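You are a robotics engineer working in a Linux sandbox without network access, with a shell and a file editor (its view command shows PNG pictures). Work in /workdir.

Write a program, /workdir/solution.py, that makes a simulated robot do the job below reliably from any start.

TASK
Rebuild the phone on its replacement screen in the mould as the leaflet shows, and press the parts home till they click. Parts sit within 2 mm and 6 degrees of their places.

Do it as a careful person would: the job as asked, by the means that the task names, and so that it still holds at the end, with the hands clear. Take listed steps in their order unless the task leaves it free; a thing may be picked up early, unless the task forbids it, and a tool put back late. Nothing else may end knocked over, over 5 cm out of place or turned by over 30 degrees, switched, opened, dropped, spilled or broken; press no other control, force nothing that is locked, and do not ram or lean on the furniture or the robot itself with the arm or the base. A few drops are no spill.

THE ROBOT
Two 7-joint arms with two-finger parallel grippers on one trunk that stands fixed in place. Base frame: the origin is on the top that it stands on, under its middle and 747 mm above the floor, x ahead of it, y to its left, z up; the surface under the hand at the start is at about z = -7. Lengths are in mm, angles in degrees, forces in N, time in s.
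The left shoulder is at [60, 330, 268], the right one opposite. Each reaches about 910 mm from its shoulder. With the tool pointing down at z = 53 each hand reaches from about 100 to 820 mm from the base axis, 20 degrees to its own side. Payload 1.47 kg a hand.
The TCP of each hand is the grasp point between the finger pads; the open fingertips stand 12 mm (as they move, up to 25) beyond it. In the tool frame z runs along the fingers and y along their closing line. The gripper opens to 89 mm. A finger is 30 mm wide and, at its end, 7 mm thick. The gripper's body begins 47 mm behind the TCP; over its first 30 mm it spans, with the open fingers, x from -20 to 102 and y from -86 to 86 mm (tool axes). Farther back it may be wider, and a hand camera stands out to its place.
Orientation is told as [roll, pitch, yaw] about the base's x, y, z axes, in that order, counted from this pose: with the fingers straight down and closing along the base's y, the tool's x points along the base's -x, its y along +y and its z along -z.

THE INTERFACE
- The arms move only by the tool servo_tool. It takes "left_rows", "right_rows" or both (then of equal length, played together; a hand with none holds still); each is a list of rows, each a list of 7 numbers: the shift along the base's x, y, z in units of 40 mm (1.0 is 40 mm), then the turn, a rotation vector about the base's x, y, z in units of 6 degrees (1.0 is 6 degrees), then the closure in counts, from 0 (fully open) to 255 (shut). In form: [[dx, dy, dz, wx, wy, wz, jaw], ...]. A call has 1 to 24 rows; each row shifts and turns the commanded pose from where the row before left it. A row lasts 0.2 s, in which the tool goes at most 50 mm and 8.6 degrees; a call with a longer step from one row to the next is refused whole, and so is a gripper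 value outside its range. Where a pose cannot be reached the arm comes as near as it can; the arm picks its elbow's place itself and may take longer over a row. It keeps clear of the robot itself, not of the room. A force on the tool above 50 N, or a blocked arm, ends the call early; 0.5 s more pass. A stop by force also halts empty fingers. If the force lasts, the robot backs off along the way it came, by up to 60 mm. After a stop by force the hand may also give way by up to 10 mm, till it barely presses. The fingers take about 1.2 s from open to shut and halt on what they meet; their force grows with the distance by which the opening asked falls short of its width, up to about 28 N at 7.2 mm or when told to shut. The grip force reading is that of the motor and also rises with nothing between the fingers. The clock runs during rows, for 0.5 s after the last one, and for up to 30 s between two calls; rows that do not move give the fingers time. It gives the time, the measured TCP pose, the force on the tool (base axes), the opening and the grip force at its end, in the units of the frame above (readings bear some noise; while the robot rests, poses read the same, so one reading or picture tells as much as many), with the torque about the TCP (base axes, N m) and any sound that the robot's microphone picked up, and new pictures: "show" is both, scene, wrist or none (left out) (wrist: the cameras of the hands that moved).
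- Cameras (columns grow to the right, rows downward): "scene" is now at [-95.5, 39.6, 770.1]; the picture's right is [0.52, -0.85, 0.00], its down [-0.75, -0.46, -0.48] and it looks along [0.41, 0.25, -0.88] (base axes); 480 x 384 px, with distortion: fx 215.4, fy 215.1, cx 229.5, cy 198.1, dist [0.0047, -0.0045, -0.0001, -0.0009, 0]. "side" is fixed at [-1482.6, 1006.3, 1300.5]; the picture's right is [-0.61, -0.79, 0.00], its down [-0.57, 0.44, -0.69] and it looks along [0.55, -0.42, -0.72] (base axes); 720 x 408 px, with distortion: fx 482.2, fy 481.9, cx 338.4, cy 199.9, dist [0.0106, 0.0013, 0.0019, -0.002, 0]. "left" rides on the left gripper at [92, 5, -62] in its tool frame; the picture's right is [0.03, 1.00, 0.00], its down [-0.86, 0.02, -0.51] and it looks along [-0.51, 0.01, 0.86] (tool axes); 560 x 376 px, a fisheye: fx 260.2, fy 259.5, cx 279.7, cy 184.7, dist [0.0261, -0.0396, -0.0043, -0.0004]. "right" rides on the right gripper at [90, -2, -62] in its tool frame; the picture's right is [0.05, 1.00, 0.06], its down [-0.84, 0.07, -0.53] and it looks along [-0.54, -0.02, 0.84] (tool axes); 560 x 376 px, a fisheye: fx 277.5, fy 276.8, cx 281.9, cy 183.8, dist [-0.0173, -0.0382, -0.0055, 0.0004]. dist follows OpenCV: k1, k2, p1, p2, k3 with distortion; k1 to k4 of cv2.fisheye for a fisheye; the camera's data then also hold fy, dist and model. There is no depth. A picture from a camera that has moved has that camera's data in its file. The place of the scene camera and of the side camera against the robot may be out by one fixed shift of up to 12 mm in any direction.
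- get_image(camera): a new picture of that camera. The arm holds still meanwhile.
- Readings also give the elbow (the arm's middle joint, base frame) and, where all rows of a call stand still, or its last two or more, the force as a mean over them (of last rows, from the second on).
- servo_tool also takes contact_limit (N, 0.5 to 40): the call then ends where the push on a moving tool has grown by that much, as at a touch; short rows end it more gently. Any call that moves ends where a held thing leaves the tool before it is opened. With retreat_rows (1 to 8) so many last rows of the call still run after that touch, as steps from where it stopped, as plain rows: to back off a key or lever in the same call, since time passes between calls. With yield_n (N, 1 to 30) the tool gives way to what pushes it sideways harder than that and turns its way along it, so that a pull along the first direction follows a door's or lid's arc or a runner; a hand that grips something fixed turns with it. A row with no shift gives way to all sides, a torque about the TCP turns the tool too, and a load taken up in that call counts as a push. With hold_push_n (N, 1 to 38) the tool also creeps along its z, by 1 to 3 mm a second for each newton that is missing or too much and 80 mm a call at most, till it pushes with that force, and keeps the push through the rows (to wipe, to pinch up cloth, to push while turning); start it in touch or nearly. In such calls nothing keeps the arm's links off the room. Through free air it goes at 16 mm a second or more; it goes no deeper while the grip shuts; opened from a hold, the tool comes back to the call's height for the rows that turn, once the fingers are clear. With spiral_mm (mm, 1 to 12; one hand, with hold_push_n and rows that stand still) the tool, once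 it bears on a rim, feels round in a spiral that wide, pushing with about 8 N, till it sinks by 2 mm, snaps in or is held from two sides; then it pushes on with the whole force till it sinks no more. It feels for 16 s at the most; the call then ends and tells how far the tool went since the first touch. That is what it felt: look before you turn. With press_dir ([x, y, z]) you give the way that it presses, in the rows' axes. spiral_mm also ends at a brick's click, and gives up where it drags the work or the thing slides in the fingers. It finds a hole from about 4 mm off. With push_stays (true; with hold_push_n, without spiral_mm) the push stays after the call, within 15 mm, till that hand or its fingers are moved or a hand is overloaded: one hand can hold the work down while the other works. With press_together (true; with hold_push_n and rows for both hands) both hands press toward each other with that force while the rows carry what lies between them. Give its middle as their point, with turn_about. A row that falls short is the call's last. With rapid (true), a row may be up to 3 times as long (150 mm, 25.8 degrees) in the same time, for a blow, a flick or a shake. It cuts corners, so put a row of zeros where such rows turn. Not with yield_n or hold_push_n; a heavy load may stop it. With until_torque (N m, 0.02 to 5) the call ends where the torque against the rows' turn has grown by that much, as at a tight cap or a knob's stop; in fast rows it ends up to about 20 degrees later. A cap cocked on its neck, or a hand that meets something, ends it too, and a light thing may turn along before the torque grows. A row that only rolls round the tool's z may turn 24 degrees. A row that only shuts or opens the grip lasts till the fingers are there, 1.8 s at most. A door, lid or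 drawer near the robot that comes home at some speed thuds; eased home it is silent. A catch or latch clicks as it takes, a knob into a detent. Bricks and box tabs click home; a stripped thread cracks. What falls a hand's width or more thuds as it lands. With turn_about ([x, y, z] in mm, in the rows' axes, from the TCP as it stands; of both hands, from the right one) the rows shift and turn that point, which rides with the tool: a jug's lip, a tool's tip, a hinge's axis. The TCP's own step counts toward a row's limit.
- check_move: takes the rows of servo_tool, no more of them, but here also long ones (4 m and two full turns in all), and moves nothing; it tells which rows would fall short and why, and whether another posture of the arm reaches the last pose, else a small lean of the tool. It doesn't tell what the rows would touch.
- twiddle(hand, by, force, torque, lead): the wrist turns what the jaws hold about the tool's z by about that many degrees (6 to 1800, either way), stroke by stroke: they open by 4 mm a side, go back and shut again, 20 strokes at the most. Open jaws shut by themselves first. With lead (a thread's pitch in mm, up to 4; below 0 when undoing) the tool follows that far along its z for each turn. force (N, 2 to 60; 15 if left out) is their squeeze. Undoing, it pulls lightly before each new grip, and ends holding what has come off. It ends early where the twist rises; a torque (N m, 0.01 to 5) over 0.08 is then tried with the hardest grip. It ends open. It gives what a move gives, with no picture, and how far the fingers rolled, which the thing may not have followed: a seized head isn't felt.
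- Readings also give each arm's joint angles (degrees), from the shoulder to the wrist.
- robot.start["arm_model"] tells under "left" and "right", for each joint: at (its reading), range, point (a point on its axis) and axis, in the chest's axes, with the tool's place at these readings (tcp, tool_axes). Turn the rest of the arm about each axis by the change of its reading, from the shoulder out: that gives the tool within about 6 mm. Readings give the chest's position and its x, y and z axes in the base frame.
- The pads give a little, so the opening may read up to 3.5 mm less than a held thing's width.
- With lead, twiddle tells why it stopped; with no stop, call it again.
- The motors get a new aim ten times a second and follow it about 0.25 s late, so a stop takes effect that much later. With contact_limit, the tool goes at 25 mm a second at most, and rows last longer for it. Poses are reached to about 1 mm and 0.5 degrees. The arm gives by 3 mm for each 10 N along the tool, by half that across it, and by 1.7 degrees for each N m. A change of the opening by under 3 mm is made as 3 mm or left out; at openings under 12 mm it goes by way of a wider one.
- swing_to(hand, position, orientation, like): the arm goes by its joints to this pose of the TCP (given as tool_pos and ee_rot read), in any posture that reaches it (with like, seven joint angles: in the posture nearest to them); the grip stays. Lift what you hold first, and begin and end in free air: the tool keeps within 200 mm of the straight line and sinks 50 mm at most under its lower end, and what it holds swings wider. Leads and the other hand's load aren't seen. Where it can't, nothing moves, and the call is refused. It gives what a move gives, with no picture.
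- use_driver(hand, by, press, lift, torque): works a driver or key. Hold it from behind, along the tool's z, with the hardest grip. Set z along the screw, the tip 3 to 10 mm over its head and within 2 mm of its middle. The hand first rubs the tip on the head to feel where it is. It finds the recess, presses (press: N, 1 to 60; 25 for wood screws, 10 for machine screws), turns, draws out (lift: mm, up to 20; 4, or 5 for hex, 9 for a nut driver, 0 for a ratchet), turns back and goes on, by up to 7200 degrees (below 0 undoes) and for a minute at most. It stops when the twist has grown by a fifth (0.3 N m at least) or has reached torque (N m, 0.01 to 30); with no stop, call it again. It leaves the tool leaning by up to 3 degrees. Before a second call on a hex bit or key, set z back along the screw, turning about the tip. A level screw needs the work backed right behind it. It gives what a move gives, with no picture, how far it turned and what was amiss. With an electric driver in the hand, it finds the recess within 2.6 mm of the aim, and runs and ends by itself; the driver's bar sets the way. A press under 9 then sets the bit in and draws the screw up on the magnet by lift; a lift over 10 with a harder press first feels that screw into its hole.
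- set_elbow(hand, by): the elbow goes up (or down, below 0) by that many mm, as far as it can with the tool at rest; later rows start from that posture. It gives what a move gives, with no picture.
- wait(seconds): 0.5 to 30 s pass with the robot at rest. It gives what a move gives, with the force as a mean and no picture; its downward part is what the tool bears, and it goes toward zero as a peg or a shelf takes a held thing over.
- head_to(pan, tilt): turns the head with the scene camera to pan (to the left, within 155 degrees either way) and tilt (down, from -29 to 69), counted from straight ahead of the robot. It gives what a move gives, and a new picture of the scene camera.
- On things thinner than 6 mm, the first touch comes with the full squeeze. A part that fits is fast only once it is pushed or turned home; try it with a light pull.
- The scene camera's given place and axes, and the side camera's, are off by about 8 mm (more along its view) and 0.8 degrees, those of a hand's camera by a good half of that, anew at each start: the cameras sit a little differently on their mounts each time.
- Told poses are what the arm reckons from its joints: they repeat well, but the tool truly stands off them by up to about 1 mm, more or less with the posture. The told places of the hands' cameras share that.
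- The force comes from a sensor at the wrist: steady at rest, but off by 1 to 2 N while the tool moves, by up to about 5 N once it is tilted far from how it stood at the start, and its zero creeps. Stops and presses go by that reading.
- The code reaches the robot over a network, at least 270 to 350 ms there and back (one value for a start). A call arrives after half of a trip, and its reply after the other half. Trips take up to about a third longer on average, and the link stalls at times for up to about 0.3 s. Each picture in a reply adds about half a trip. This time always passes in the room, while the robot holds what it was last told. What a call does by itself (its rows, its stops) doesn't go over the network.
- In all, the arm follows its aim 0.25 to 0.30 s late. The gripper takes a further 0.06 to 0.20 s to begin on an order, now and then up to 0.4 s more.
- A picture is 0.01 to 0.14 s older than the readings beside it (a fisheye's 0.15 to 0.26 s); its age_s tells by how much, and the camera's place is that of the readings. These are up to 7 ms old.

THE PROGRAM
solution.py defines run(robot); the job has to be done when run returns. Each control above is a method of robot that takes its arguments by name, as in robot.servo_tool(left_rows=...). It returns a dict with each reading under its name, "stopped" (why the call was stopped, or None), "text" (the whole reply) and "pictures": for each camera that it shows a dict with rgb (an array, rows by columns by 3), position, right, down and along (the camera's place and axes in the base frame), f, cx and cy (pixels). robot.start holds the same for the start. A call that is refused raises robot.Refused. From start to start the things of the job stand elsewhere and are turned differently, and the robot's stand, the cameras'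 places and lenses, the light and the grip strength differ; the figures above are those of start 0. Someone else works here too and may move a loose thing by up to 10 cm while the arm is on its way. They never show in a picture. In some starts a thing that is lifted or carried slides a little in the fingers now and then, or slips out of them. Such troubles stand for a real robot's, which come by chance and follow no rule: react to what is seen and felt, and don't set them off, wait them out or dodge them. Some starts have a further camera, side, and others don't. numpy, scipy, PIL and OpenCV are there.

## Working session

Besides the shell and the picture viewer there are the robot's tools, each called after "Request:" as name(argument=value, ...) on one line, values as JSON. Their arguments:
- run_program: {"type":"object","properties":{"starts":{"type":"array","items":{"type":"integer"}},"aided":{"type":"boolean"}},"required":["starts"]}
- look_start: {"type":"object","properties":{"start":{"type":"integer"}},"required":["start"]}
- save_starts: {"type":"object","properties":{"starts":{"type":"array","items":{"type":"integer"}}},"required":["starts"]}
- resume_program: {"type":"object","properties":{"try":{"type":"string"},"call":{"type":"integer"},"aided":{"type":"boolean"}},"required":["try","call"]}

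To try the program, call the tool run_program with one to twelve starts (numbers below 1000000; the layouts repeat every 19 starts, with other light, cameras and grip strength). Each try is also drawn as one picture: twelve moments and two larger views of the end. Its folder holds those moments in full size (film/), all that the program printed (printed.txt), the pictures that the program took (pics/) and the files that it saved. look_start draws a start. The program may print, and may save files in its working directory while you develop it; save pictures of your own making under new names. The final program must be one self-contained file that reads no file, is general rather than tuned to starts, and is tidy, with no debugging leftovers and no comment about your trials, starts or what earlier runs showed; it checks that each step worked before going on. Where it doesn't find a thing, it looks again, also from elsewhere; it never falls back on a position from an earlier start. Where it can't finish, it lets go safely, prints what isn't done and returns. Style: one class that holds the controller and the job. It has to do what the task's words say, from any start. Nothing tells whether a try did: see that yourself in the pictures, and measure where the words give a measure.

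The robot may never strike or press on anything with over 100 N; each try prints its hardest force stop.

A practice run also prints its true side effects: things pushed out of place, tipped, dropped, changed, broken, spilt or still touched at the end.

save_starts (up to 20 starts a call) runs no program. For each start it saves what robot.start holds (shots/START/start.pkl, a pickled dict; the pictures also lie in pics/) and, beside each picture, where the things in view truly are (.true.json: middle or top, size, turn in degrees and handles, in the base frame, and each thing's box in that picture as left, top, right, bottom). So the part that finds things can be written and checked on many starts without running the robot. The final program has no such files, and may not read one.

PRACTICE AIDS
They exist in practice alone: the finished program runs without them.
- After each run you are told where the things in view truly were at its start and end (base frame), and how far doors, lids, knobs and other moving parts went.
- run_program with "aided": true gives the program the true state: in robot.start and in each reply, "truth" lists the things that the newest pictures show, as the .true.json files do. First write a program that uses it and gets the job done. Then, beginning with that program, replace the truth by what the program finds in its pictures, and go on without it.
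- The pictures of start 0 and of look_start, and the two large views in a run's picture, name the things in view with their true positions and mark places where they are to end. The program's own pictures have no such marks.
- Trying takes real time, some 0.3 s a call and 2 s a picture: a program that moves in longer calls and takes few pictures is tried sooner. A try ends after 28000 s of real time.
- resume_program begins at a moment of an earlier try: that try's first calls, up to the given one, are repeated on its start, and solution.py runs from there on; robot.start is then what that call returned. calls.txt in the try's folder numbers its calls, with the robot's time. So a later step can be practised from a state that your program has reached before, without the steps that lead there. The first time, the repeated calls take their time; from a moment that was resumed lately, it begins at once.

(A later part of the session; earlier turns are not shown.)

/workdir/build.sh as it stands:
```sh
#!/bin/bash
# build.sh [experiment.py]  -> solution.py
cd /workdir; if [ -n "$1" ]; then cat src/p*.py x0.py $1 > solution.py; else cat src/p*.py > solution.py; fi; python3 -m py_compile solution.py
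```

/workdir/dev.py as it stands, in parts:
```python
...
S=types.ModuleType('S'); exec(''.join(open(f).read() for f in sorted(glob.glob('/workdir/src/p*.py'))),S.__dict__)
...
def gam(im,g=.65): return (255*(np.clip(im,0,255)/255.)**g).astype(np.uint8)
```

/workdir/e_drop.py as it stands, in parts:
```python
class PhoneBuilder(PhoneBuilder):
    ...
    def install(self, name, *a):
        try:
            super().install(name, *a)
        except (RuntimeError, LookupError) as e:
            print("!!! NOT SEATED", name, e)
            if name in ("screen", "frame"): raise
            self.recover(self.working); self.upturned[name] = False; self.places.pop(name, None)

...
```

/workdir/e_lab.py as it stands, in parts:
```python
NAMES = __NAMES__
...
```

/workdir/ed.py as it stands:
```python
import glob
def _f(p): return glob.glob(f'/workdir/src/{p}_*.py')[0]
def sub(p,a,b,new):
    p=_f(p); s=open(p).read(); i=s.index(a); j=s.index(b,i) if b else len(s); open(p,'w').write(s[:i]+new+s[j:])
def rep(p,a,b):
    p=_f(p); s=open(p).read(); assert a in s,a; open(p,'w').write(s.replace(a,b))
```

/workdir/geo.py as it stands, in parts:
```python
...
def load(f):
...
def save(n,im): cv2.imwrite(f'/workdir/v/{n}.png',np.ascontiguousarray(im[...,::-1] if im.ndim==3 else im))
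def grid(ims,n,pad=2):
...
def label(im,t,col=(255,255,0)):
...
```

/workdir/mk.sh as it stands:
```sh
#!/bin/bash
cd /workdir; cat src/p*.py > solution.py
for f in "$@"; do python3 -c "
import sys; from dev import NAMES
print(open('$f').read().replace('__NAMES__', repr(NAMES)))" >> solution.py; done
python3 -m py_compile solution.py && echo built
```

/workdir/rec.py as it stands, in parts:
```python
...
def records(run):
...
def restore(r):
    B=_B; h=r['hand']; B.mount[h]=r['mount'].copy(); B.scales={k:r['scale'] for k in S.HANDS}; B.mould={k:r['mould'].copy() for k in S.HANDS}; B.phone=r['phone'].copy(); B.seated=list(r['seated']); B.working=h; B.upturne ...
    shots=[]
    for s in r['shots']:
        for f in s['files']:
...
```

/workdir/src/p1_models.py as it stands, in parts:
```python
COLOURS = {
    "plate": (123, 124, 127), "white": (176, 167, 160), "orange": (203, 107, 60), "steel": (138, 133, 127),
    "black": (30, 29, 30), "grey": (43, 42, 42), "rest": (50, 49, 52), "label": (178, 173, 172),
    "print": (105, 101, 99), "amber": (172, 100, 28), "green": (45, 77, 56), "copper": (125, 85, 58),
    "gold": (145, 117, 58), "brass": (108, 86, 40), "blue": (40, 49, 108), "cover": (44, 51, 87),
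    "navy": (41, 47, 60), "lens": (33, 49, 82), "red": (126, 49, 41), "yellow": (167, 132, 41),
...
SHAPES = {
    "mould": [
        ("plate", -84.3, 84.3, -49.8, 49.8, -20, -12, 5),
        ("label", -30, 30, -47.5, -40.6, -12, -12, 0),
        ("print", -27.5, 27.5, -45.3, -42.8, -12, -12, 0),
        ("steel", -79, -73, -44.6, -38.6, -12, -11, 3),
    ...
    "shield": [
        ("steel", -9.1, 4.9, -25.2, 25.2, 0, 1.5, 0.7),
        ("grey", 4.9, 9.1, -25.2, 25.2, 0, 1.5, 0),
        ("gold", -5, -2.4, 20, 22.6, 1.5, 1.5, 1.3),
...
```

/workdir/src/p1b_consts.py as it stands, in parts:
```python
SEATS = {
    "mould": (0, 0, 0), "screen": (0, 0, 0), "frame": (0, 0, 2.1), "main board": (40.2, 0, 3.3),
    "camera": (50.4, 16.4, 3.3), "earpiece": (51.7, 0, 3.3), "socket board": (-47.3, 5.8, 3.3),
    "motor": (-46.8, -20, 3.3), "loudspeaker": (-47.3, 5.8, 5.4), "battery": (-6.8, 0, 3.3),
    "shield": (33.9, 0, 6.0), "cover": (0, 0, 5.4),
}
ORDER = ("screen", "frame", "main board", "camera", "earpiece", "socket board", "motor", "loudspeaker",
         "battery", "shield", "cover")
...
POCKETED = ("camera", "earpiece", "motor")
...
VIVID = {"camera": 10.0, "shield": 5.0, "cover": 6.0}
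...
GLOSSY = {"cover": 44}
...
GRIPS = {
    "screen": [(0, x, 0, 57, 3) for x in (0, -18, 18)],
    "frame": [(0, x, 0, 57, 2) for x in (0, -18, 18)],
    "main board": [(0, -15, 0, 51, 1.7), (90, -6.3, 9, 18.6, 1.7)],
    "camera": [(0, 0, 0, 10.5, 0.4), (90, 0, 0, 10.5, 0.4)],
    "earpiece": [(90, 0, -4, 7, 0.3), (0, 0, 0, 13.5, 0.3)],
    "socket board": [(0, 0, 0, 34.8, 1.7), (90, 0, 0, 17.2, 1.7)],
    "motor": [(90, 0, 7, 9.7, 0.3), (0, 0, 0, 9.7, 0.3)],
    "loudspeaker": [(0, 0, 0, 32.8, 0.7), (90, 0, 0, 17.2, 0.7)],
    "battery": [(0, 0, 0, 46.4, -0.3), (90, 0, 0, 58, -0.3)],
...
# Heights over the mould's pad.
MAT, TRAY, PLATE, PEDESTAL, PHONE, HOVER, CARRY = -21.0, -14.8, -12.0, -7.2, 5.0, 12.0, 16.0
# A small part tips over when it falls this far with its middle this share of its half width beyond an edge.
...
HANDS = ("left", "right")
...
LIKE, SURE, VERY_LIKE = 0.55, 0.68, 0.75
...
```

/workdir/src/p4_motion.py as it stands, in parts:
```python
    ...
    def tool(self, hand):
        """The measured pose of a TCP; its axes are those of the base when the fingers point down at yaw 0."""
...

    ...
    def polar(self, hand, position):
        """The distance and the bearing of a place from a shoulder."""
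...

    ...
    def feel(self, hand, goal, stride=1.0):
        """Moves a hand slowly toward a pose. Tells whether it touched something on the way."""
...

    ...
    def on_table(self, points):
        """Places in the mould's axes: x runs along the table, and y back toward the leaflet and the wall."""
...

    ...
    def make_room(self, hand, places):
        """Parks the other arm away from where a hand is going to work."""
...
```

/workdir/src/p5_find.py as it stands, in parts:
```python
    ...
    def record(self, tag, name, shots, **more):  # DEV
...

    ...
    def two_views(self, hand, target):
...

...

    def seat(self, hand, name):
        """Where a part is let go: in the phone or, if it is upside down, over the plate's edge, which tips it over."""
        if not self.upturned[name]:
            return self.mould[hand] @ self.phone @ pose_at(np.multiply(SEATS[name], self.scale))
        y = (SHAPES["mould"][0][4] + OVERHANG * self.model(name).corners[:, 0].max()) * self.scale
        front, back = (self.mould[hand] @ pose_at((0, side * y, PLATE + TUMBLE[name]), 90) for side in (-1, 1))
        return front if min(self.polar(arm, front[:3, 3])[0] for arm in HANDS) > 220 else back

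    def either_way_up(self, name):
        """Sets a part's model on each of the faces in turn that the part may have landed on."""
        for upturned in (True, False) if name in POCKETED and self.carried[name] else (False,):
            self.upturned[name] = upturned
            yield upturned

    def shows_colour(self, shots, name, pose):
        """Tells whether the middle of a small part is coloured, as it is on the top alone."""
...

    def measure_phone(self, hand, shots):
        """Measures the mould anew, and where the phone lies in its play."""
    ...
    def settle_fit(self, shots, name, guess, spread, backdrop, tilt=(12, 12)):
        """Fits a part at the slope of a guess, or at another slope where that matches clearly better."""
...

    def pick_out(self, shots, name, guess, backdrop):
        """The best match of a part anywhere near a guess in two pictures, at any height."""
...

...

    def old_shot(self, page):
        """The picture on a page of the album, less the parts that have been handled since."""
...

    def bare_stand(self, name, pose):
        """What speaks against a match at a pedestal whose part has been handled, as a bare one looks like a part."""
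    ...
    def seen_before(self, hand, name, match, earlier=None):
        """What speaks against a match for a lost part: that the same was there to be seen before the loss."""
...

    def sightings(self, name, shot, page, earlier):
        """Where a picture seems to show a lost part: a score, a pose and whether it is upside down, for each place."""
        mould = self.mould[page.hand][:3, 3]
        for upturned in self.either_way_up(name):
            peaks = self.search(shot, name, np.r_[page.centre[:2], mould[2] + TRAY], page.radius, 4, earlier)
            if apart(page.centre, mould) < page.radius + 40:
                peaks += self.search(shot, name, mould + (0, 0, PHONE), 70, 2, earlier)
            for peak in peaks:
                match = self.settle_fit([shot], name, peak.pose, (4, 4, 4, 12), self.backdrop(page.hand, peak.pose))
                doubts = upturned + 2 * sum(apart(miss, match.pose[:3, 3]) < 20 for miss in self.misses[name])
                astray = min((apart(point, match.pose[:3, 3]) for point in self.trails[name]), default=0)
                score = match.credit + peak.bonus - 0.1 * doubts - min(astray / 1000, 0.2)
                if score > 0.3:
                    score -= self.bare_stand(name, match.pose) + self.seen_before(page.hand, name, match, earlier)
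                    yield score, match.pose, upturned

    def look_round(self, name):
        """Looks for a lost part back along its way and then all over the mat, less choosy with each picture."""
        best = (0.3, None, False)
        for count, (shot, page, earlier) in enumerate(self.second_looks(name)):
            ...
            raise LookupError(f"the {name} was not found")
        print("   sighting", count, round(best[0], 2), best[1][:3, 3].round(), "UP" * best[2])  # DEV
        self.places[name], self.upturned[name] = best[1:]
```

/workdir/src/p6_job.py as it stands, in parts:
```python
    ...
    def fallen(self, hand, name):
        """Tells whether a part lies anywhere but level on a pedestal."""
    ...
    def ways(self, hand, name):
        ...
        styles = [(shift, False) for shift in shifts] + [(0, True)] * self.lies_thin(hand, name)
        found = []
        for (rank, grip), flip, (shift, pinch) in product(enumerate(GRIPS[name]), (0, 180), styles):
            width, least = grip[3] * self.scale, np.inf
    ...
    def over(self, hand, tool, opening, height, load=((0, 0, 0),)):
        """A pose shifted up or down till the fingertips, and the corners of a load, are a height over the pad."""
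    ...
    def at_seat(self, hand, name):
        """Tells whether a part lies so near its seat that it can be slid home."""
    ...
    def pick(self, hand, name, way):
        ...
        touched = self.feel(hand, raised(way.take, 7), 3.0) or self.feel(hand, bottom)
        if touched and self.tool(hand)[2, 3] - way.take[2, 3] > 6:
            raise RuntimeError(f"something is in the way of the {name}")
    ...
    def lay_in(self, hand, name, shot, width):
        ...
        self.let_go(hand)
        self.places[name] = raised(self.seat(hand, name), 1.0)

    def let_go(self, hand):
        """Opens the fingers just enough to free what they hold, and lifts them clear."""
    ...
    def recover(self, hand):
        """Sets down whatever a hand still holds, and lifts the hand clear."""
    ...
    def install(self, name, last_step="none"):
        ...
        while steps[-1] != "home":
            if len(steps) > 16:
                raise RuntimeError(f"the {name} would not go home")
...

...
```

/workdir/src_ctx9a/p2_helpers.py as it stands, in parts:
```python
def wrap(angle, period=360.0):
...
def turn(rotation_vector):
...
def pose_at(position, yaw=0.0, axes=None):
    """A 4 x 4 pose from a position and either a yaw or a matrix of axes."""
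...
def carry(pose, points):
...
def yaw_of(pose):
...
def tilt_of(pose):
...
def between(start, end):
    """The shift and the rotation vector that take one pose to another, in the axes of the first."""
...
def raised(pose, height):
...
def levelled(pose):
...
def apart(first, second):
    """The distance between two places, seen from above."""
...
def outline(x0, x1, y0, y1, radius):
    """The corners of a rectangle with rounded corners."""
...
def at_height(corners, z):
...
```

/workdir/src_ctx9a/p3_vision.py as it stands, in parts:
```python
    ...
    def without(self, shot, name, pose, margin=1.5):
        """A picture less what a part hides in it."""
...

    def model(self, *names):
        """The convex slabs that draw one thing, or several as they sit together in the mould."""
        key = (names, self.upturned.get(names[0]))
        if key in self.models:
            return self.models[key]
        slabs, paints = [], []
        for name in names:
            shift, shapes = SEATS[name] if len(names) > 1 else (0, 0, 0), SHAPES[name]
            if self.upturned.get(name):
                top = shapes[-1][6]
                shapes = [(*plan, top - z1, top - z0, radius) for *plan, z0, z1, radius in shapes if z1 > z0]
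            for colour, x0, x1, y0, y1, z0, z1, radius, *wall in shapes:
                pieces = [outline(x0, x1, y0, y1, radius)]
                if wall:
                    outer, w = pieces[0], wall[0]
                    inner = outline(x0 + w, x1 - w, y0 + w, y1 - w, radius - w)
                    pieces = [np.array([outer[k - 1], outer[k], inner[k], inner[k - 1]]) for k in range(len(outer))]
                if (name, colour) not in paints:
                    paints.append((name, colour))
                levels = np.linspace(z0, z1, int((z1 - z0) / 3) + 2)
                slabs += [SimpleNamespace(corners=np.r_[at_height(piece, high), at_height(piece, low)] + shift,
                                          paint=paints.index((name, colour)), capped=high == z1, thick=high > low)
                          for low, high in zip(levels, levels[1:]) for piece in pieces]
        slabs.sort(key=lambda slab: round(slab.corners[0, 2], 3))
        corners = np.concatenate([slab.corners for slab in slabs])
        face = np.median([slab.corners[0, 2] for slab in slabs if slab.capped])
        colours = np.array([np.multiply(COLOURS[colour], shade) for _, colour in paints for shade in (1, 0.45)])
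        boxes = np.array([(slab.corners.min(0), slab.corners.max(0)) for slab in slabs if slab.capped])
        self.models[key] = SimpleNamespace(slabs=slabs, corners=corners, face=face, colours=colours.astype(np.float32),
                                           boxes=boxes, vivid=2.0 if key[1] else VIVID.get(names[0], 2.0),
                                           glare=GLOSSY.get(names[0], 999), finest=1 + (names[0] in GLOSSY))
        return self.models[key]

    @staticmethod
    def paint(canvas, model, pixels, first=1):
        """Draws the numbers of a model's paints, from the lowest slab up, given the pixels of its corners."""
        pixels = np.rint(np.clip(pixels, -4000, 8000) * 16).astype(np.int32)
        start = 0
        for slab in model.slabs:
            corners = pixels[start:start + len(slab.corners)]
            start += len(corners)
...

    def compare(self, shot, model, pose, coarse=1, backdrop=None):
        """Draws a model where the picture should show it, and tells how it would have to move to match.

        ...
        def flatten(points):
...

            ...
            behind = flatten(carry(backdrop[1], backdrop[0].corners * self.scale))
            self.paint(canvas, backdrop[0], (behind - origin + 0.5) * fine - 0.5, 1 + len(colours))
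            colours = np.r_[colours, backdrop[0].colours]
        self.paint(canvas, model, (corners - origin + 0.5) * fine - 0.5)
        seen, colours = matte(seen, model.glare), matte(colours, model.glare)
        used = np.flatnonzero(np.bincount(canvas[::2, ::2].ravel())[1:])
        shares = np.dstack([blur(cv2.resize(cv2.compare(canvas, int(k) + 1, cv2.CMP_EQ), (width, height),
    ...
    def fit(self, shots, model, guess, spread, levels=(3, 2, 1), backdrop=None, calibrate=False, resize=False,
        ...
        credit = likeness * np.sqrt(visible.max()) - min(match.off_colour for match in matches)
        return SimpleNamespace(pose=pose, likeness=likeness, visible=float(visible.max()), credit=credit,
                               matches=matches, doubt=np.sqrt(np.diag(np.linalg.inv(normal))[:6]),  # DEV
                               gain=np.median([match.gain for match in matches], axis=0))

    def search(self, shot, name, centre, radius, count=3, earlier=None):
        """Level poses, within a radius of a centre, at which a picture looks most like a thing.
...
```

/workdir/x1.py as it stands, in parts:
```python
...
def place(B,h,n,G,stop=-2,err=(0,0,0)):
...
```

```bash
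cd /workdir && grep -n "upturned\|SYMMETRY\|TUMBLE\|OVERHANG\|model.face\|either_way_up" src/*.py rec.py dev.py u30.py u33.py | cut -c1-170; cat u30.py; cat u33.py
```

```text
src/p1b_consts.py:13:SYMMETRY = {"camera": 90, "earpiece": 180, "motor": 1}
src/p1b_consts.py:43:TUMBLE, OVERHANG = {"camera": 3.0, "earpiece": 2.5, "motor": 12.0}, 0.5
src/p2_helpers.py:134:        self.upturned = {name: False for name in ORDER}
src/p3_vision.py:82:        key = (names, self.upturned.get(names[0]))
src/p3_vision.py:88:            if self.upturned.get(name):
src/p3_vision.py:214:        points = start + ways * ((model.face * self.scale - start[2]) / np.minimum(ways[:, 2], -1.0))[:, None]
src/p3_vision.py:281:        grid = np.dstack([*np.meshgrid(across, across), np.full((len(across),) * 2, model.face)]) + centre
src/p3_vision.py:298:        for yaw in np.arange(0, SYMMETRY.get(name, 360), np.clip(300 * cell / length, 7.5, 22.5)):
src/p5_find.py:134:        if not self.upturned[name]:
src/p5_find.py:136:        y = (SHAPES["mould"][0][4] + OVERHANG * self.model(name).corners[:, 0].max()) * self.scale
src/p5_find.py:137:        front, back = (self.mould[hand] @ pose_at((0, side * y, PLATE + TUMBLE[name]), 90) for side in (-1, 1))
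src/p5_find.py:140:    def either_way_up(self, name):
src/p5_find.py:142:        for upturned in (True, False) if name in POCKETED and self.carried[name] else (False,):
src/p5_find.py:143:            self.upturned[name] = upturned
src/p5_find.py:144:            yield upturned
src/p5_find.py:198:        guesses = [guess, guess @ pose_at(body, SYMMETRY.get(name, 360) / 2) @ pose_at(-body), last]
src/p5_find.py:199:        matches = [(self.settle_fit(shots, name, pose, (4, 4, 4, 15), backdrop), upturned)
src/p5_find.py:200:                   for upturned in self.either_way_up(name) for pose in guesses[:2 + (tilt_of(last) > 6)]]
src/p5_find.py:201:        if max(match.credit - 0.15 * upturned for match, upturned in matches) < VERY_LIKE:
src/p5_find.py:202:            matches += [(match, upturned) for upturned in self.either_way_up(name)
src/p5_find.py:204:        for match, upturned in matches:
src/p5_find.py:205:            self.upturned[name] = upturned
src/p5_find.py:208:                match.credit -= 0.25 * (self.shows_colour(shots, name, match.pose) == upturned)
src/p5_find.py:209:                match.credit -= upturned and self.seen_before(hand, name, match)
src/p5_find.py:210:            askew = abs(wrap(yaw_of(match.pose) - yaw_of(guess), SYMMETRY.get(name, 360))) > 25
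src/p5_find.py:211:            match.score = match.credit - apart(match.pose[:3, 3], middle) / 300 - 0.05 * upturned - 0.15 * askew * laid_in
src/p5_find.py:212:        best, upturned = max(matches, key=lambda pair: pair[0].score)
src/p5_find.py:213:        print(" locate", name, hand, "UP" * upturned, [str(round(m.credit, 2)) + "u" * u for m, u in matches].__str__().replace("'", ""), "off guess", 
src/p5_find.py:214:        self.record("locate", name, shots, guess=guess, pose=best.pose, likeness=best.likeness, upturned=upturned)  # DEV
src/p5_find.py:218:        self.places[name], self.upturned[name] = best.pose, upturned
src/p5_find.py:233:        return near * (0.4 if self.upturned[name] else 0.2) * (name not in SHELLS)
src/p5_find.py:262:        for upturned in self.either_way_up(name):
src/p5_find.py:268:                doubts = upturned + 2 * sum(apart(miss, match.pose[:3, 3]) < 20 for miss in self.misses[name])
src/p5_find.py:273:                    yield score, match.pose, upturned
src/p5_find.py:286:        self.places[name], self.upturned[name] = best[1:]
src/p6_job.py:108:                for spin in range(0, 360, max(SYMMETRY.get(name, 360), 30)):
src/p6_job.py:219:        return between(np.eye(4), step @ pose_at((0, 0, 0), wrap(yaw, SYMMETRY.get(name, 360)) - yaw))
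src/p6_job.py:224:        return (not self.upturned[name] and np.hypot(*offset[:2]) < slack
rec.py:16:    B=_B; h=r['hand']; B.mount[h]=r['mount'].copy(); B.scales={k:r['scale'] for k in S.HANDS}; B.mould={k:r['mould'].copy() for k in S.HANDS}; B.phone=r['phone'
# replays locate on recorded close views
from rec import *
for a in sys.argv[1:]:
    run,i,n=a.split('#'); R=records(run); r=R[int(i)]; B,shots=restore(r); t=[t for t in r['truth'] if t['name']==NAMES[n]][0]
    if n in B.seated: B.seated.remove(n)
    B.make_room=B.record=lambda *a,**k:None; B.two_views=lambda *a:shots
    B.places={n:S.pose_at([t['centre'][0]+1,t['centre'][1]-1,t['foot_top_z'][0]],t['yaw'])}
    t0=time.time(); B.locate(r['hand'],n); print('      tilt',t['tilt'],round(time.time()-t0,1))
# replays sightings on 'again' records whose page covers the true place
from rec import *
for run in sys.argv[2:]:
    R=records(run); cnt={}
    for i,r in enumerate(R):
        n=r['name']
        if r['tag']!='again' or len(r['shots'])<2 or (sys.argv[1]!='all' and n not in sys.argv[1]): continue
        t=[t for t in r['truth'] if t['name']==NAMES[n]]
        if not t or (S.apart(t[0]['centre'],r['centre'])>r['radius']-3)!=bool(os.environ.get('NEG')): continue
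        t=t[0]; k=(n,round(r['radius']),*np.round(r['centre'][:2]),r['hand'])
        if k in cnt or sum(x[0]==n for x in cnt)>1: continue
        cnt[k]=1; B,(s,e)=restore(r)
        for o,P in r.get('handled',[(x['name'],x['pose']) for x in R[:i] if x['tag']=='locate' and x['likeness']>.75]): e=B.without(e,o,P,2.5)
        page=types.SimpleNamespace(hand=r['hand'],centre=r['centre'],radius=r['radius'])
        B.carried[n]=True; T={t['name']:t for x in R[:6] for t in x['truth']}; B.stands={k:S.pose_at(T[v]['centre']) for k,v in NAMES.items() if v in T}
        t0=time.time(); A=list(B.sightings(n,s,page,e))
        f=lambda ok:max([(round(float(a[0]),2),'u'*a[2]) for a in A if (S.apart(a[1][:3,3],t['centre'])<12)==ok],default=None)
        print(run[4:],i,n,'r%d'%r['radius'],'tilt',t['tilt'],'true',f(True),'false',f(False),'%.0fs'%(time.time()-t0))
```

```bash
cd /workdir && cp -r src src_ctx9b && cat > edit2.py <<'E'
from ed import *
rep('p1b','SYMMETRY = {','''# The angles about its long axis at which a part may come to lie when it falls.
ROLLS = {"camera": (0, 180, 90), "earpiece": (0, 180, 90), "motor": (0, 180, 90),
         "socket board": (0, 180), "loudspeaker": (0, 180), "shield": (0, 180)}
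SYMMETRY = {''')
sub('p1b','MAT, TRAY, PLATE','HANDS =','''MAT, TRAY, PLATE, PEDESTAL, PHONE, POST, HOVER, CARRY = -21.0, -14.8, -12.0, -7.2, 5.0, 7.2, 12.0, 16.0
# A small part turns over as it falls from here, where its middle is just beyond the edge of one of the mould's posts.
BRINK = (44.8, 38.3)

''')
rep('p1b','"camera": [(0, 0, 0, 10.5, 0.4), (90, 0, 0, 10.5, 0.4)]','"camera": [(0, 0, 0, 10.5, 0.6), (90, 0, 0, 10.5, 0.6)]')
rep('p1b','"earpiece": [(90, 0, -4, 7, 0.3), (0, 0, 0, 13.5, 0.3)]','"earpiece": [(90, 0, -4, 7, 0.6), (0, 0, 0, 13.5, 0.8)]')
rep('p1b','"motor": [(90, 0, 7, 9.7, 0.3), (0, 0, 0, 9.7, 0.3)]','"motor": [(90, 0, 7, 9.7, 0.4), (0, 0, 0, 9.7, 0.4)]')
rep('p1b','(0, 0, 0, 34.8, 1.7)','(0, 0, 0, 34.8, 2)')
rep('p1b','(0, 0, 0, 32.8, 0.7)','(0, 0, 0, 32.8, 0.8)')
rep('p1','''("steel", -9.1, 4.9, -25.2, 25.2, 0, 1.5, 0.7),
        ("grey", 4.9, 9.1, -25.2, 25.2, 0, 1.5, 0),''','''("steel", -9.1, 9.1, -25.2, 25.2, 0, 1.5, 0.7),
        ("grey", 4.9, 9.1, -25.2, 25.2, 1.5, 1.5, 0),''')
rep('p2','self.upturned = {name: False for name in ORDER}','self.roll = {name: 0 for name in SHAPES}')
sub('p3','    def model(self','    def compare','''    def model(self, *names):
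        """The convex slabs that draw one thing as it lies, or several as they sit together in the mould."""
        roll = self.roll[names[0]]
        if (names, roll) not in self.models:
            self.models[names, roll] = self.new_model(names, roll)
        return self.models[names, roll]

    @staticmethod
    def new_model(names, roll):
        slabs, paints, axes = [], [], turn([0, roll, 0]).round()
        for name in names:
            shift = SEATS[name] if len(names) > 1 else (0, 0, 0)
            for colour, x0, x1, y0, y1, z0, z1, radius, *wall in SHAPES[name]:
                pieces = [outline(x0, x1, y0, y1, radius)]
                if wall:
                    outer, w = pieces[0], wall[0]
                    inner = outline(x0 + w, x1 - w, y0 + w, y1 - w, radius - w)
                    pieces = [np.array([outer[k - 1], outer[k], inner[k], inner[k - 1]]) for k in range(len(outer))]
                if (name, colour) not in paints:
                    paints.append((name, colour))
                levels = np.linspace(z0, z1, int((z1 - z0) / 3.1) + 2)
                slabs += [SimpleNamespace(corners=np.r_[at_height(piece, high), at_height(piece, low)] + shift,
                                          paint=paints.index((name, colour)), capped=high == z1, thick=high > low)
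                          for low, high in zip(levels, levels[1:]) for piece in pieces]
        slabs.sort(key=lambda slab: round(slab.corners[0, 2], 3))
        corners = np.concatenate([slab.corners for slab in slabs]) @ axes.T
        if roll:
            corners -= (corners[:, 0].min() + corners[:, 0].max()) / 2, 0, corners[:, 2].min()
        for slab, end in zip(slabs, np.cumsum([len(slab.corners) for slab in slabs])):
            slab.span = slice(end - len(slab.corners), end)
        boxes = np.array([(corners[slab.span].min(0), corners[slab.span].max(0)) for slab in slabs if slab.capped])
        shades = (0.5, 1) if roll == 90 else (1, 0.45)
        colours = np.float32([np.multiply(COLOURS[colour], shade) for _, colour in paints for shade in shades])
        return SimpleNamespace(slabs=slabs, corners=corners, boxes=boxes, colours=colours, front=axes[:, 2], roll=roll,
                               face=(np.max if roll else np.median)(boxes[:, 1, 2]),
                               symmetry=360 if roll == 90 else SYMMETRY.get(names[0], 360 - roll),
                               vivid=2.0 if roll else VIVID.get(names[0], 2.0),
                               glare=GLOSSY.get(names[0], 999), finest=1 + (names[0] in GLOSSY))

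    @staticmethod
    def paint(canvas, model, pixels, toward=(0, 0, 1), first=1):
        """Draws the numbers of a model's paints, given the pixels of its corners and the way toward the eye."""
        pixels = np.rint(np.clip(pixels, -4000, 8000) * 16).astype(np.int32)
        order = -1 if model.front @ toward < 0 else 1
        for slab in model.slabs[::order]:
            corners = pixels[slab.span][::order].copy()
            if slab.thick:
                cv2.fillConvexPoly(canvas, cv2.convexHull(corners), first + 2 * slab.paint + 1, cv2.LINE_8, 4)
            if slab.capped or order < 0:
                cv2.fillConvexPoly(canvas, corners[:len(corners) // 2], first + 2 * slab.paint, cv2.LINE_8, 4)

''')
rep('p3','* fine - 0.5, 1 + len(colours))','* fine - 0.5, first=1 + len(colours))')
rep('p3','self.paint(canvas, model, (corners - origin + 0.5) * fine - 0.5)','self.paint(canvas, model, (corners - origin + 0.5) * fine - 0.5, -along @ pose[:3, :3])')
rep('p3','np.arange(0, SYMMETRY.get(name, 360),','np.arange(0, model.symmetry,')
rep('p3','''credit=credit,
''','''credit=credit,
''')
rep('p3','gain=np.median([match.gain for match in matches], axis=0))','gain=np.median([match.gain for match in matches], axis=0), roll=model.roll)')
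sub('p5','    def seat(self','    def shows_colour','''    def seat(self, hand, name):
        """Where a part is let go: in the phone or, if it is upside down, on the brink of a post, which tips it over."""
        if not self.roll[name]:
            return self.mould[hand] @ self.phone @ pose_at(np.multiply(SEATS[name], self.scale))
        brinks = [self.mould[hand] @ pose_at(np.r_[np.multiply(BRINK, sides), POST] * self.scale, 90)
                  for sides in ((-1, -1), (1, -1), (-1, 1), (1, 1))]
        return max(brinks, key=lambda brink: min(240, *(self.polar(arm, brink[:3, 3])[0] for arm in HANDS)))

    def each_way_up(self, name):
        """Sets a part's model on each of the faces in turn that the part may have landed on."""
        for self.roll[name] in ROLLS[name] if name in ROLLS and self.carried[name] else (0,):
            yield self.model(name)

''')
sub('p5','    def pick_out','    def old_shot','''    def headings(self, name, pose):
        """A pose found from above, and its reverse for a part on its side, which looks the same both ways from there."""
        return [pose, pose @ pose_at((0, 0, 0), 180)][:1 + (self.roll[name] == 90)]

    def pick_out(self, shots, name, guess, backdrop):
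        """Matches of a part anywhere near a guess in two pictures, at any height."""
        model, matches = self.model(name), []
        pad = self.mould[shots[0].camera][2, 3]
        for shot, other in (shots, shots[::-1]):
            eye = self.eye(shot)[:3, 3]
            for peak in self.search(shot, name, guess[:3, 3], 30, 2):
                ray = peak.pose[:3, 3] - eye
                poses = [pose_at(eye + ray * (pad + z - eye[2]) / ray[2], yaw_of(heading))
                         for z in np.arange(MAT, HOVER, 3.0) for heading in self.headings(name, peak.pose)]
                pose = max(poses, key=lambda pose: self.compare(other, model, pose, 3).likeness)
                matches.append(self.settle_fit(shots, name, pose, (4, 4, 4, 12), backdrop))
        return matches

    def locate(self, hand, name):
        """Measures a part from close by. Gives its likeness, or 0 unless it is about where it was thought to be."""
        laid_in, last = self.at_seat(hand, name), self.places.pop(name)
        guess, middle = levelled(last), last[:3, 3]
        self.make_room(hand, [middle, self.mould[hand][:3, 3]])
        shots = self.close_shots = self.two_views(hand, middle)
        if self.backdrop(hand, guess):
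            self.measure_phone(hand, [self.without(shot, name, guess) for shot in shots])
        backdrop, matches = self.backdrop(hand, guess), []
        for model in self.each_way_up(name):
            body = model.boxes[0].mean(0) * (1, 1, 0) * self.scale
            guesses = [guess, guess @ pose_at(body, model.symmetry / 2) @ pose_at(-body)] + [last] * (tilt_of(last) > 6)
            matches += [self.settle_fit(shots, name, pose, (4, 4, 4, 15), backdrop) for pose in guesses]
        if max(match.credit - 0.15 * bool(match.roll) for match in matches) < VERY_LIKE:
            matches += [match for _ in self.each_way_up(name) for match in self.pick_out(shots, name, guess, backdrop)]
        for match in matches:
            self.roll[name] = match.roll
            match.credit -= self.bare_stand(name, match.pose)
            if match.credit > LIKE and name in POCKETED and match.roll != 90:
                match.credit -= 0.25 * (self.shows_colour(shots, name, match.pose) == bool(match.roll))
            if match.credit > LIKE and match.roll:
                match.credit -= self.seen_before(hand, name, match)
            askew = laid_in and abs(wrap(yaw_of(match.pose) - yaw_of(guess), self.model(name).symmetry)) > 25
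            match.score = match.credit - apart(match.pose[:3, 3], middle) / 300 - 0.05 * bool(match.roll) - 0.15 * askew
        best = max(matches, key=lambda match: match.score)
        print(" locate", name, hand, best.roll or "", {r: round(max(m.credit for m in matches if m.roll == r), 2) for r in {m.roll for m in matches}}, len(matches), "off guess", between(guess, best.pose).round(1), "z", round(best.pose[2, 3] - self.mould[hand][2, 3], 2))  # DEV
        self.record("locate", name, shots, guess=guess, pose=best.pose, likeness=best.likeness, roll=best.roll)  # DEV
        self.roll[name], self.matches = best.roll, matches  # DEV
        if best.credit < LIKE:
            self.misses[name].append(middle)
            return 0.0
        self.places[name], self.roll[name] = best.pose, best.roll
        for page in self.album:
            page.handled.append((name, best.pose))
        return best.credit * (apart(best.pose[:3, 3], middle) < 25)

''')
rep('p5','0.4 if self.upturned[name] else','0.4 if self.roll[name] else')
sub('p5','    def sightings','    def look_round','''    def sightings(self, name, shot, page, earlier):
        """Where a picture seems to show a lost part: a score, a pose and a roll for each place."""
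        mould = self.mould[page.hand][:3, 3]
        for model in self.each_way_up(name):
            peaks = self.search(shot, name, np.r_[page.centre[:2], mould[2] + TRAY], page.radius, 4, earlier)
            if apart(page.centre, mould) < page.radius + 40:
                peaks += self.search(shot, name, mould + (0, 0, PHONE), 70, 2, earlier)
            for peak in peaks:
                match = max((self.settle_fit([shot], name, pose, (4, 4, 4, 12), self.backdrop(page.hand, pose))
                             for pose in self.headings(name, peak.pose)), key=lambda match: match.credit)
                doubts = bool(model.roll) + 2 * sum(apart(miss, match.pose[:3, 3]) < 20 for miss in self.misses[name])
                astray = min((apart(point, match.pose[:3, 3]) for point in self.trails[name]), default=0)
                score = match.credit + peak.bonus - 0.1 * doubts - min(astray / 1000, 0.2)
                if score > 0.3:
                    score -= self.bare_stand(name, match.pose) + self.seen_before(page.hand, name, match, earlier)
                    yield score, match.pose, model.roll

''')
rep('p5','best = (0.3, None, False)','best = (0.3, None, 0)')
rep('p5','"UP" * best[2])','best[2])')
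rep('p5','self.places[name], self.upturned[name] = best[1:]','self.places[name], self.roll[name] = best[1:]')
rep('p6','max(SYMMETRY.get(name, 360), 30)','max(self.model(name).symmetry, 30)')
rep('p6','wrap(yaw, SYMMETRY.get(name, 360))','wrap(yaw, self.model(name).symmetry)')
rep('p6','not self.upturned[name] and','not self.roll[name] and')
rep('p6','''        self.places[name] = raised(self.seat(hand, name), 1.0)

    def let_go''','''        self.places[name] = raised(self.seat(hand, name), TRAY - POST if self.roll[name] else 1.0)

    def let_go''')
rep('p6','''        if touched and self.tool(hand)[2, 3] - way.take''','''        if not touched and self.tool(hand)[2, 3] > bottom[2, 3] + 0.45:
            touched = self.feel(hand, raised(bottom, -0.5))
        if touched and self.tool(hand)[2, 3] - way.take''')
E
python3 edit2.py && ./build.sh && sed -i 's/B.upturned={n:bool(r.get("upturned")) and n==r\["name"\] for n in S.ORDER}/B.roll={n:(r.get("roll") or 180*bool(r.get("upturned")))*(n==r["name"]) for n in S.SHAPES}/' rec.py && cat > u55.py <<'E'
# lists recorded close views in which a small part lies off its pedestal/seat, by tilt
from rec import *
import collections
out=[]
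for d in sorted(glob.glob('runs/0[34]*/records.pkl')):
    run=d.split('/')[1]
    if run<'038': continue
    R=pickle.load(open(d,'rb')); seen=set()
    for i,r in enumerate(R):
        if r['tag']!='locate' or 'gain' not in r: continue
        for n in S.ROLLS:
            t=[t for t in r['truth'] or [] if t['name']==NAMES[n]]
            if not t or n in r['seated']: continue
            t=t[0]; z=t['foot_top_z'][0]-r['mould'][2,3]; k=(n,*np.round(np.array(t['centre'][:2])/4))
            if S.apart(t['centre'],r['guess'][:3,3])<28 and k not in seen and (t['tilt']>60 or z<-11):
                seen.add(k); out.append((run,i,n,t['tilt'],round(z)))
pickle.dump(out,open('fallen.pkl','wb'))
print(collections.Counter((n,int(round(t/90))*90) for _,_,n,t,_ in out))
print([(o[0],o[1],o[2][:4],o[3],o[4]) for o in out if 60<o[3]<120 or (o[3]>60 and o[2] not in S.POCKETED)])
E
python3 u55.py
```

```text
Counter({('socket board', 0): 30, ('earpiece', 0): 20, ('motor', 0): 19, ('camera', 180): 18, ('shield', 0): 17, ('earpiece', 180): 15, ('camera', 0): 15, ('camera', 90): 8, ('motor', 180): 7, ('loudspeaker', 0): 4, ('motor', 90): 3, ('shield', 180): 3, ('loudspeaker', 90): 1, ('earpiece', 90): 1, ('socket board', 180): 1})
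[('038_start37', 148, 'loud', 82, 18), ('040_start0', 15, 'came', 90, -21), ('040_start28', 23, 'came', 90, -21), ('041_start21', 18, 'came', 90, -21), ('041_start21', 62, 'moto', 90, -23), ('041_start22', 9, 'came', 90, -21), ('041_start23', 73, 'moto', 90, -23), ('041_start23', 97, 'came', 90, -22), ('041_start28', 9, 'came', 90, -21), ('041_start29', 32, 'earp', 90, -21), ('041_start29', 40, 'moto', 90, -22), ('045_start101', 199, 'came', 90, -22), ('045_start101', 237, 'sock', 180, -22), ('045_start97', 93, 'shie', 180, -21), ('045_start97', 94, 'shie', 180, -21), ('045_start97', 97, 'shie', 180, 5), ('046_start113', 24, 'came', 90, -16)]
```

```bash
cd /workdir && cat > u56.py <<'E'
# replays locate on the fallen parts of fallen.pkl: u56.py [filter expr on n,tilt] ; prints credits by roll
from rec import *
import io,contextlib,multiprocessing as mp
cv2.setNumThreads(1)
L=[o for o in pickle.load(open('fallen.pkl','rb')) if eval(sys.argv[1],dict(n=o[2],tilt=o[3],z=o[4]))]
_R={}
def one(o):
    run,i,n,tilt,z=o
    if run not in _R: _R[run]=records(run)
    r=_R[run][i]
    try: B,shots=restore(r)
    except KeyError: return None
    t=[t for t in r['truth'] if t['name']==NAMES[n]][0]
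    B.make_room=B.record=lambda *a,**k:None; B.two_views=lambda *a:shots; B.carried[n]=True; B.roll[n]=0; B.stands={}
    B.places={n:S.pose_at([t['centre'][0]+2,t['centre'][1]-2,t['foot_top_z'][0]+1],(t['yaw'] or 0)+5)}
    t0=time.time()
    with contextlib.redirect_stdout(io.StringIO()): B.locate(r['hand'],n)
    best=max(B.matches,key=lambda m:m.score); roll=int(round(tilt/90))*90
    ok=best.roll==roll and best.credit>S.LIKE and S.apart(best.pose[:3,3],t['centre'])<3
    tm=max([m for m in B.matches if m.roll==roll and S.apart(m.pose[:3,3],t['centre'])<6],key=lambda m:m.credit,default=best)
    pic=[(m.seen,m.drawn) for m in tm.matches if hasattr(m,'seen')]
    return o,ok,best.roll,{k:round(float(max(m.credit for m in B.matches if m.roll==k)),2) for k in S.ROLLS[n]},round(S.apart(best.pose[:3,3],t['centre']),1),round(best.pose[2,3]-t['foot_top_z'][0],1),round(time.time()-t0),round(tm.likeness,2),pic
with mp.Pool(2) as P: res=[x for x in P.map(one,L,chunksize=4) if x]
ims=[]
for x in res:
    if not x[1] or os.environ.get('ALL'):
        print(x[0][0][1:].replace('start',''),x[0][1],x[0][2][:4],x[0][3],*x[1:-1])
        for a,b in x[-1]: ims.append(label(cv2.resize(np.vstack([gam(a),gam(b)]),(100,200),interpolation=cv2.INTER_CUBIC).copy(),str(x[0][1])))
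print(sum(x[1] for x in res),len(res))
if ims: save('a',grid(ims,12))
E
ALL=1 python3 u56.py "z<10 and (60<tilt<120 or tilt>60 and n in 'shield socket board')"
```

```text
40_0 15 came 90 True 90 {0: 0.24, 180: 0.12, 90: 0.85} 0.5 -1.5 3 0.85
40_28 23 came 90 True 90 {0: 0.14, 180: 0.21, 90: 0.77} 0.5 -0.8 3 0.77
41_21 18 came 90 True 90 {0: 0.07, 180: 0.13, 90: 0.76} 0.3 -0.1 3 0.76
41_21 62 moto 90 True 90 {0: -0.21, 180: 0.6, 90: 0.69} 0.5 1.0 3 0.72
41_22 9 came 90 True 90 {0: 0.32, 180: 0.22, 90: 0.85} 0.4 -0.2 3 0.85
41_23 73 moto 90 False 180 {0: -0.0, 180: 0.4, 90: 0.37} 0.7 3.9 2 0.38
41_23 97 came 90 True 90 {0: -0.02, 180: 0.12, 90: 0.9} 0.7 -0.1 3 0.9
41_28 9 came 90 True 90 {0: 0.09, 180: 0.2, 90: 0.84} 0.5 -0.1 2 0.84
41_29 32 earp 90 True 90 {0: -0.2, 180: 0.6, 90: 0.55} 0.5 -0.7 4 0.55
41_29 40 moto 90 True 90 {0: 0.06, 180: 0.52, 90: 0.62} 0.6 0.6 3 0.67
45_101 199 came 90 True 90 {0: 0.38, 180: 0.31, 90: 0.81} 0.1 0.1 5 0.81
45_101 237 sock 180 True 180 {0: 0.25, 180: 0.7} 0.3 -0.6 4 0.7
45_97 93 shie 180 True 180 {0: 0.72, 180: 0.87} 0.3 0.1 5 0.87
45_97 94 shie 180 True 180 {0: 0.86, 180: 0.95} 0.4 -0.1 2 0.95
45_97 97 shie 180 True 180 {0: 0.44, 180: 0.83} 0.5 0.7 10 0.83
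46_113 24 came 90 True 90 {0: -0.45, 180: 0.38, 90: 0.8} 1.8 2.2 2 0.8
15 16
```

View /workdir/v/a.png

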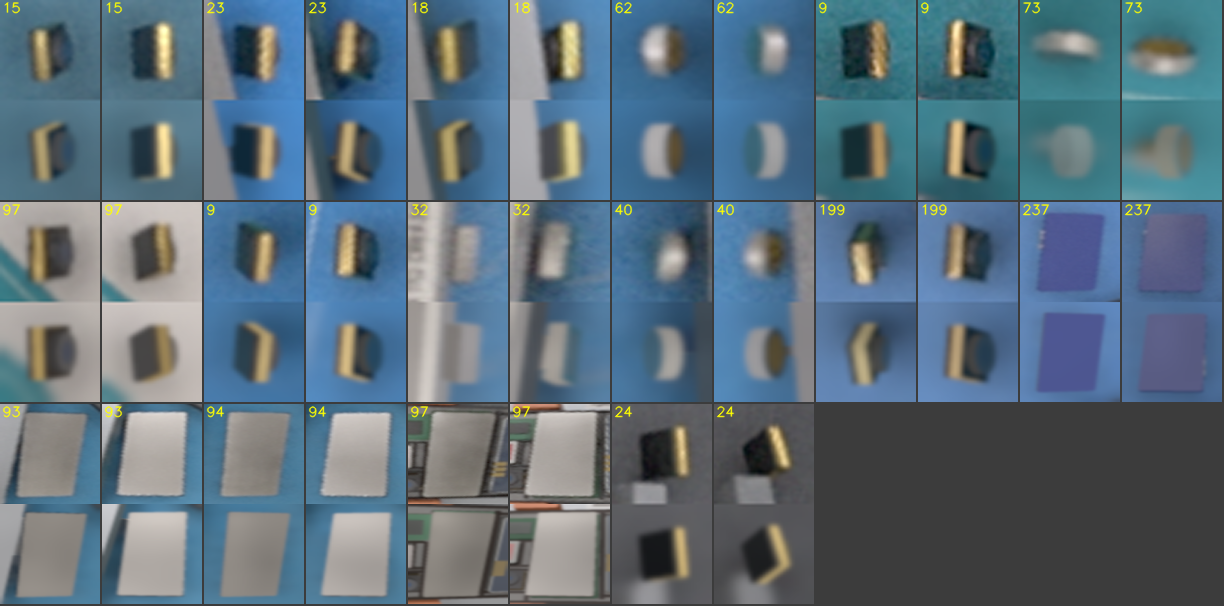

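```bash
cd /workdir && time python3 u56.py "z<10 and not 60<tilt<120"; python3 - <<'E'
from rec import *
r=records('041_start23')[73]; B,shots=restore(r); t=[t for t in r['truth'] if t['name']==NAMES['motor']][0]
B.roll['motor']=90; c=np.array([*t['centre'][:2],t['foot_top_z'][0]])
for s in shots:
    for p in B.search(s,'motor',c,30,2):
        print((p.pose[:3,3]-c).round(),round(S.yaw_of(p.pose)),round(p.score,2),[round(B.settle_fit(shots,'motor',q,(4,4,4,12),None).credit,2) for q in B.headings('motor',p.pose)])
for y in range(0,360,30):
    m=B.settle_fit(shots,'motor',S.pose_at(c,y),(4,4,4,15),None); print(y,round(S.yaw_of(m.pose)),round(m.likeness,2),round(m.credit,2),end=' | ')
E
```

```text
40_0 68 sock 0 False 180 {0: -0.43, 180: -0.37} 4.4 5.8 2 0.45
40_21 51 moto 0 False 90 {0: 0.54, 180: 0.56, 90: 0.66} 16.3 -5.4 4 0.54
40_21 81 sock 0 False 0 {0: -0.47, 180: -0.43} 1.8 1.5 2 0.05
40_22 37 earp 0 False 180 {0: 0.4, 180: 0.57, 90: 0.44} 23.9 -12.1 4 0.42
40_28 79 sock 0 False 0 {0: -0.04, 180: -0.47} 1.4 -0.1 2 0.28
40_28 88 sock 0 False 180 {0: -0.97, 180: -0.25} 6.0 2.9 2 0.12
143 149
[-0.  1.  0.] -168 0.87 [np.float64(0.7), np.float64(0.8)]
[25.  7.  0.] -168 0.35 [np.float64(0.25), np.float64(0.35)]
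[-1.  0.  0.] 0 0.5 [np.float64(0.8), np.float64(0.68)]
[ 2. -2.  0.] 85 0.46 [np.float64(0.2), np.float64(0.26)]
0 3 0.8 0.8 | 30 8 0.8 0.8 | 60 50 0.57 0.57 | 90 89 0.43 0.43 | 120 131 0.43 0.43 | 150 177 0.63 0.63 | 180 -177 0.69 0.69 | 210 -173 0.7 0.7 | 240 -129 0.55 0.55 | 270 -90 0.45 0.45 | 300 -51 0.47 0.42 | 330 -2 0.78 0.77 | 
real	2m13.110s
user	4m13.217s
sys	0m0.882s
```

```bash
cd /workdir && python3 - <<'E'
from rec import *
r=records('041_start23')[73]; B,shots=restore(r); t=[t for t in r['truth'] if t['name']==NAMES['motor']][0]
B.roll['motor']=90; c=np.array([*t['centre'][:2],t['foot_top_z'][0]])+(2,-2,1)
for s in shots: print([((p.pose[:3,3]-c).round(),round(S.yaw_of(p.pose)),round(p.score,2)) for p in B.search(s,'motor',c,30,2)])
for m in B.pick_out(shots,'motor',S.pose_at(c),None): print((m.pose[:3,3]-c).round(),round(S.yaw_of(m.pose)),round(m.credit,2))
E
```

```text
[(array([-3.,  4.,  0.]), -168, 0.86), (array([ 24., -12.,   0.]), 0, 0.37)]
[(array([1., 2., 0.]), 43, 0.51), (array([-21.,  -2.,   0.]), 149, 0.37)]
[-7.  7. 13.] -174 -0.07
[ 9. -1. 24.] 177 0.13
[12. -3. 29.] 33 0.32
[-21.  -3.  -3.] 155 0.13
```

View /workdir/v/a.png

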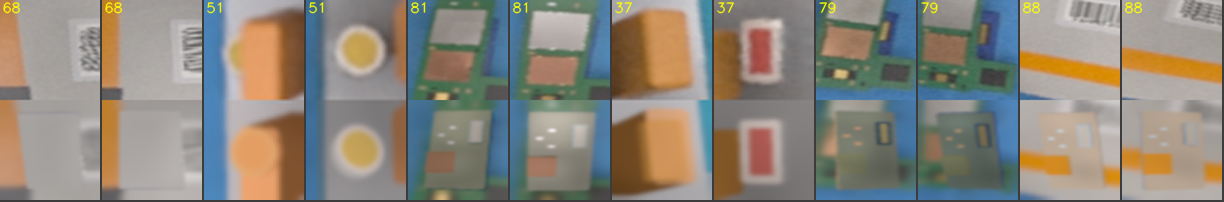

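```bash
cd /workdir && python3 - <<'E'
from ed import *
rep('p3','''            colours = np.r_[colours, backdrop[0].colours]
''','''            colours = np.r_[colours, backdrop[0].colours]
            for block in self.blocks_beside(backdrop[1], carry(pose, (0, 0, model.face))):
                cv2.fillConvexPoly(clear, cv2.convexHull(np.rint(flatten(block) - origin).astype(np.int32)), 0)
''')
rep('p3','''    def compare(self''','''    def blocks_beside(self, mould, point):
        """The corners of each block of the mould that rises beside a low point, and may hide it."""
        point = carry(np.linalg.inv(mould), point) / self.scale
        for low, high in self.model("mould").boxes if point[2] < -3 else ():
            if high[2] > max(low[2] + 1, point[2] + 3) and np.any(point[:2] != point[:2].clip(low[:2], high[:2])):
                yield carry(mould, np.array(list(product(*zip((*low[:2], point[2]), high)))) * self.scale)

    def compare(self''')
rep('p5','self.compare(other, model, pose, 3).likeness','self.compare(other, model, pose, coarse).likeness')
rep('p5','''        model, matches = self.model(name), []
        pad =''','''        model, matches, coarse = self.model(name), [], 2 if name in POCKETED else 3
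        pad =''')
E
./build.sh; time python3 u56.py "z<10"
```

```text
40_0 68 sock 0 False 180 {0: -0.43, 180: -0.37} 4.4 5.8 2 0.45
40_21 81 sock 0 False 0 {0: -0.47, 180: -0.43} 1.8 1.5 2 0.05
40_28 79 sock 0 False 0 {0: -0.04, 180: -0.47} 1.4 -0.1 2 0.28
40_28 88 sock 0 False 180 {0: -0.97, 180: -0.25} 6.0 2.9 2 0.12
41_29 32 earp 90 False 180 {0: 0.17, 180: 0.63, 90: 0.55} 1.9 2.6 4 0.55
156 161
real	2m19.123s
user	4m27.444s
sys	0m0.748s
```

```bash
cd /workdir && python3 - <<'E'
from ed import *
sub('p5','    def seat(self','        brinks =','''    def seat(self, hand, name):
        """Where a part is let go: in its place or, unless it lies the right way up, where it will tip over."""
        phone = self.mould[hand] @ self.phone
        if not self.roll[name]:
            return phone @ pose_at(np.multiply(SEATS[name], self.scale))
        if self.roll[name] == 90:
            return phone @ pose_at((0, 0, PHONE), axes=turn([0, -TOPPLE, 0]))
''')
rep('p1b','BRINK = (44.8, 38.3)\n','''BRINK = (44.8, 38.3)
# A part that stands on its side falls on its back when it is let go at this slope.
TOPPLE = 35.0
''')
rep('p6','''        found = []
        for (rank, grip), flip, (shift, pinch) in product(enumerate(GRIPS[name]), (0, 180), styles):''','''        grips = [grip for grip in GRIPS[name] if self.roll[name] != 90 or grip[0] == 0]
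        found = []
        for (rank, grip), flip, (shift, pinch) in product(enumerate(grips), (0, 180), styles):''')
rep('p6','len(steps) > 16','len(steps) > 20')
E
cat > e_flip.py <<'E'


class PhoneBuilder(PhoneBuilder):
    forcing = None
    flipped = ()

    def seat(self, hand, name):
        if self.forcing != name:
            return super().seat(hand, name)
        self.roll[name] = 180
        pose = super().seat(hand, name)
        self.roll[name] = 0
        if name in POCKETED and self.low:
            y = self.on_table(pose[:3, 3])[1]
            pose = self.mould[hand] @ pose_at((0, np.sign(y) * (49.8 * self.scale + 1.6), PLATE), 90)
        return pose

    def fetch(self, hand, name, sure):
        if name in ROLLS and name not in self.flipped:
            self.flipped += (name,)
            self.forcing, self.low = name, int(self.reading["clock"] * 10) % 2 == 0
            print("FORCED FLIP", self.low and name in POCKETED)
            try:
                step = super().fetch(hand, name, sure)
                self.places[name][2, 3] = self.mould[hand][2, 3] + TRAY
                return step
            finally:
                self.forcing = None
        return super().fetch(hand, name, sure)

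    def install(self, name, *a):
        if name in ("battery", "cover"): return
        try:
            super().install(name, *a)
        except (RuntimeError, LookupError) as e:
            print("!!! NOT SEATED", name, e)
            if name in ("screen", "frame"): raise
            self.recover(self.working); self.roll[name] = 0; self.places.pop(name, None)

    def look_round(self, name):
        self.rounds = getattr(self, "rounds", []) + [name]
        if self.rounds.count(name) > 4: raise LookupError("gave up")
        super().look_round(name)

    def check_loose_parts(self):
        pass
E
sed -i 's/self.upturned\[name\] = False/self.roll[name] = 0/' e_drop.py; ./mk.sh e_flip.py
```

```text
built
```

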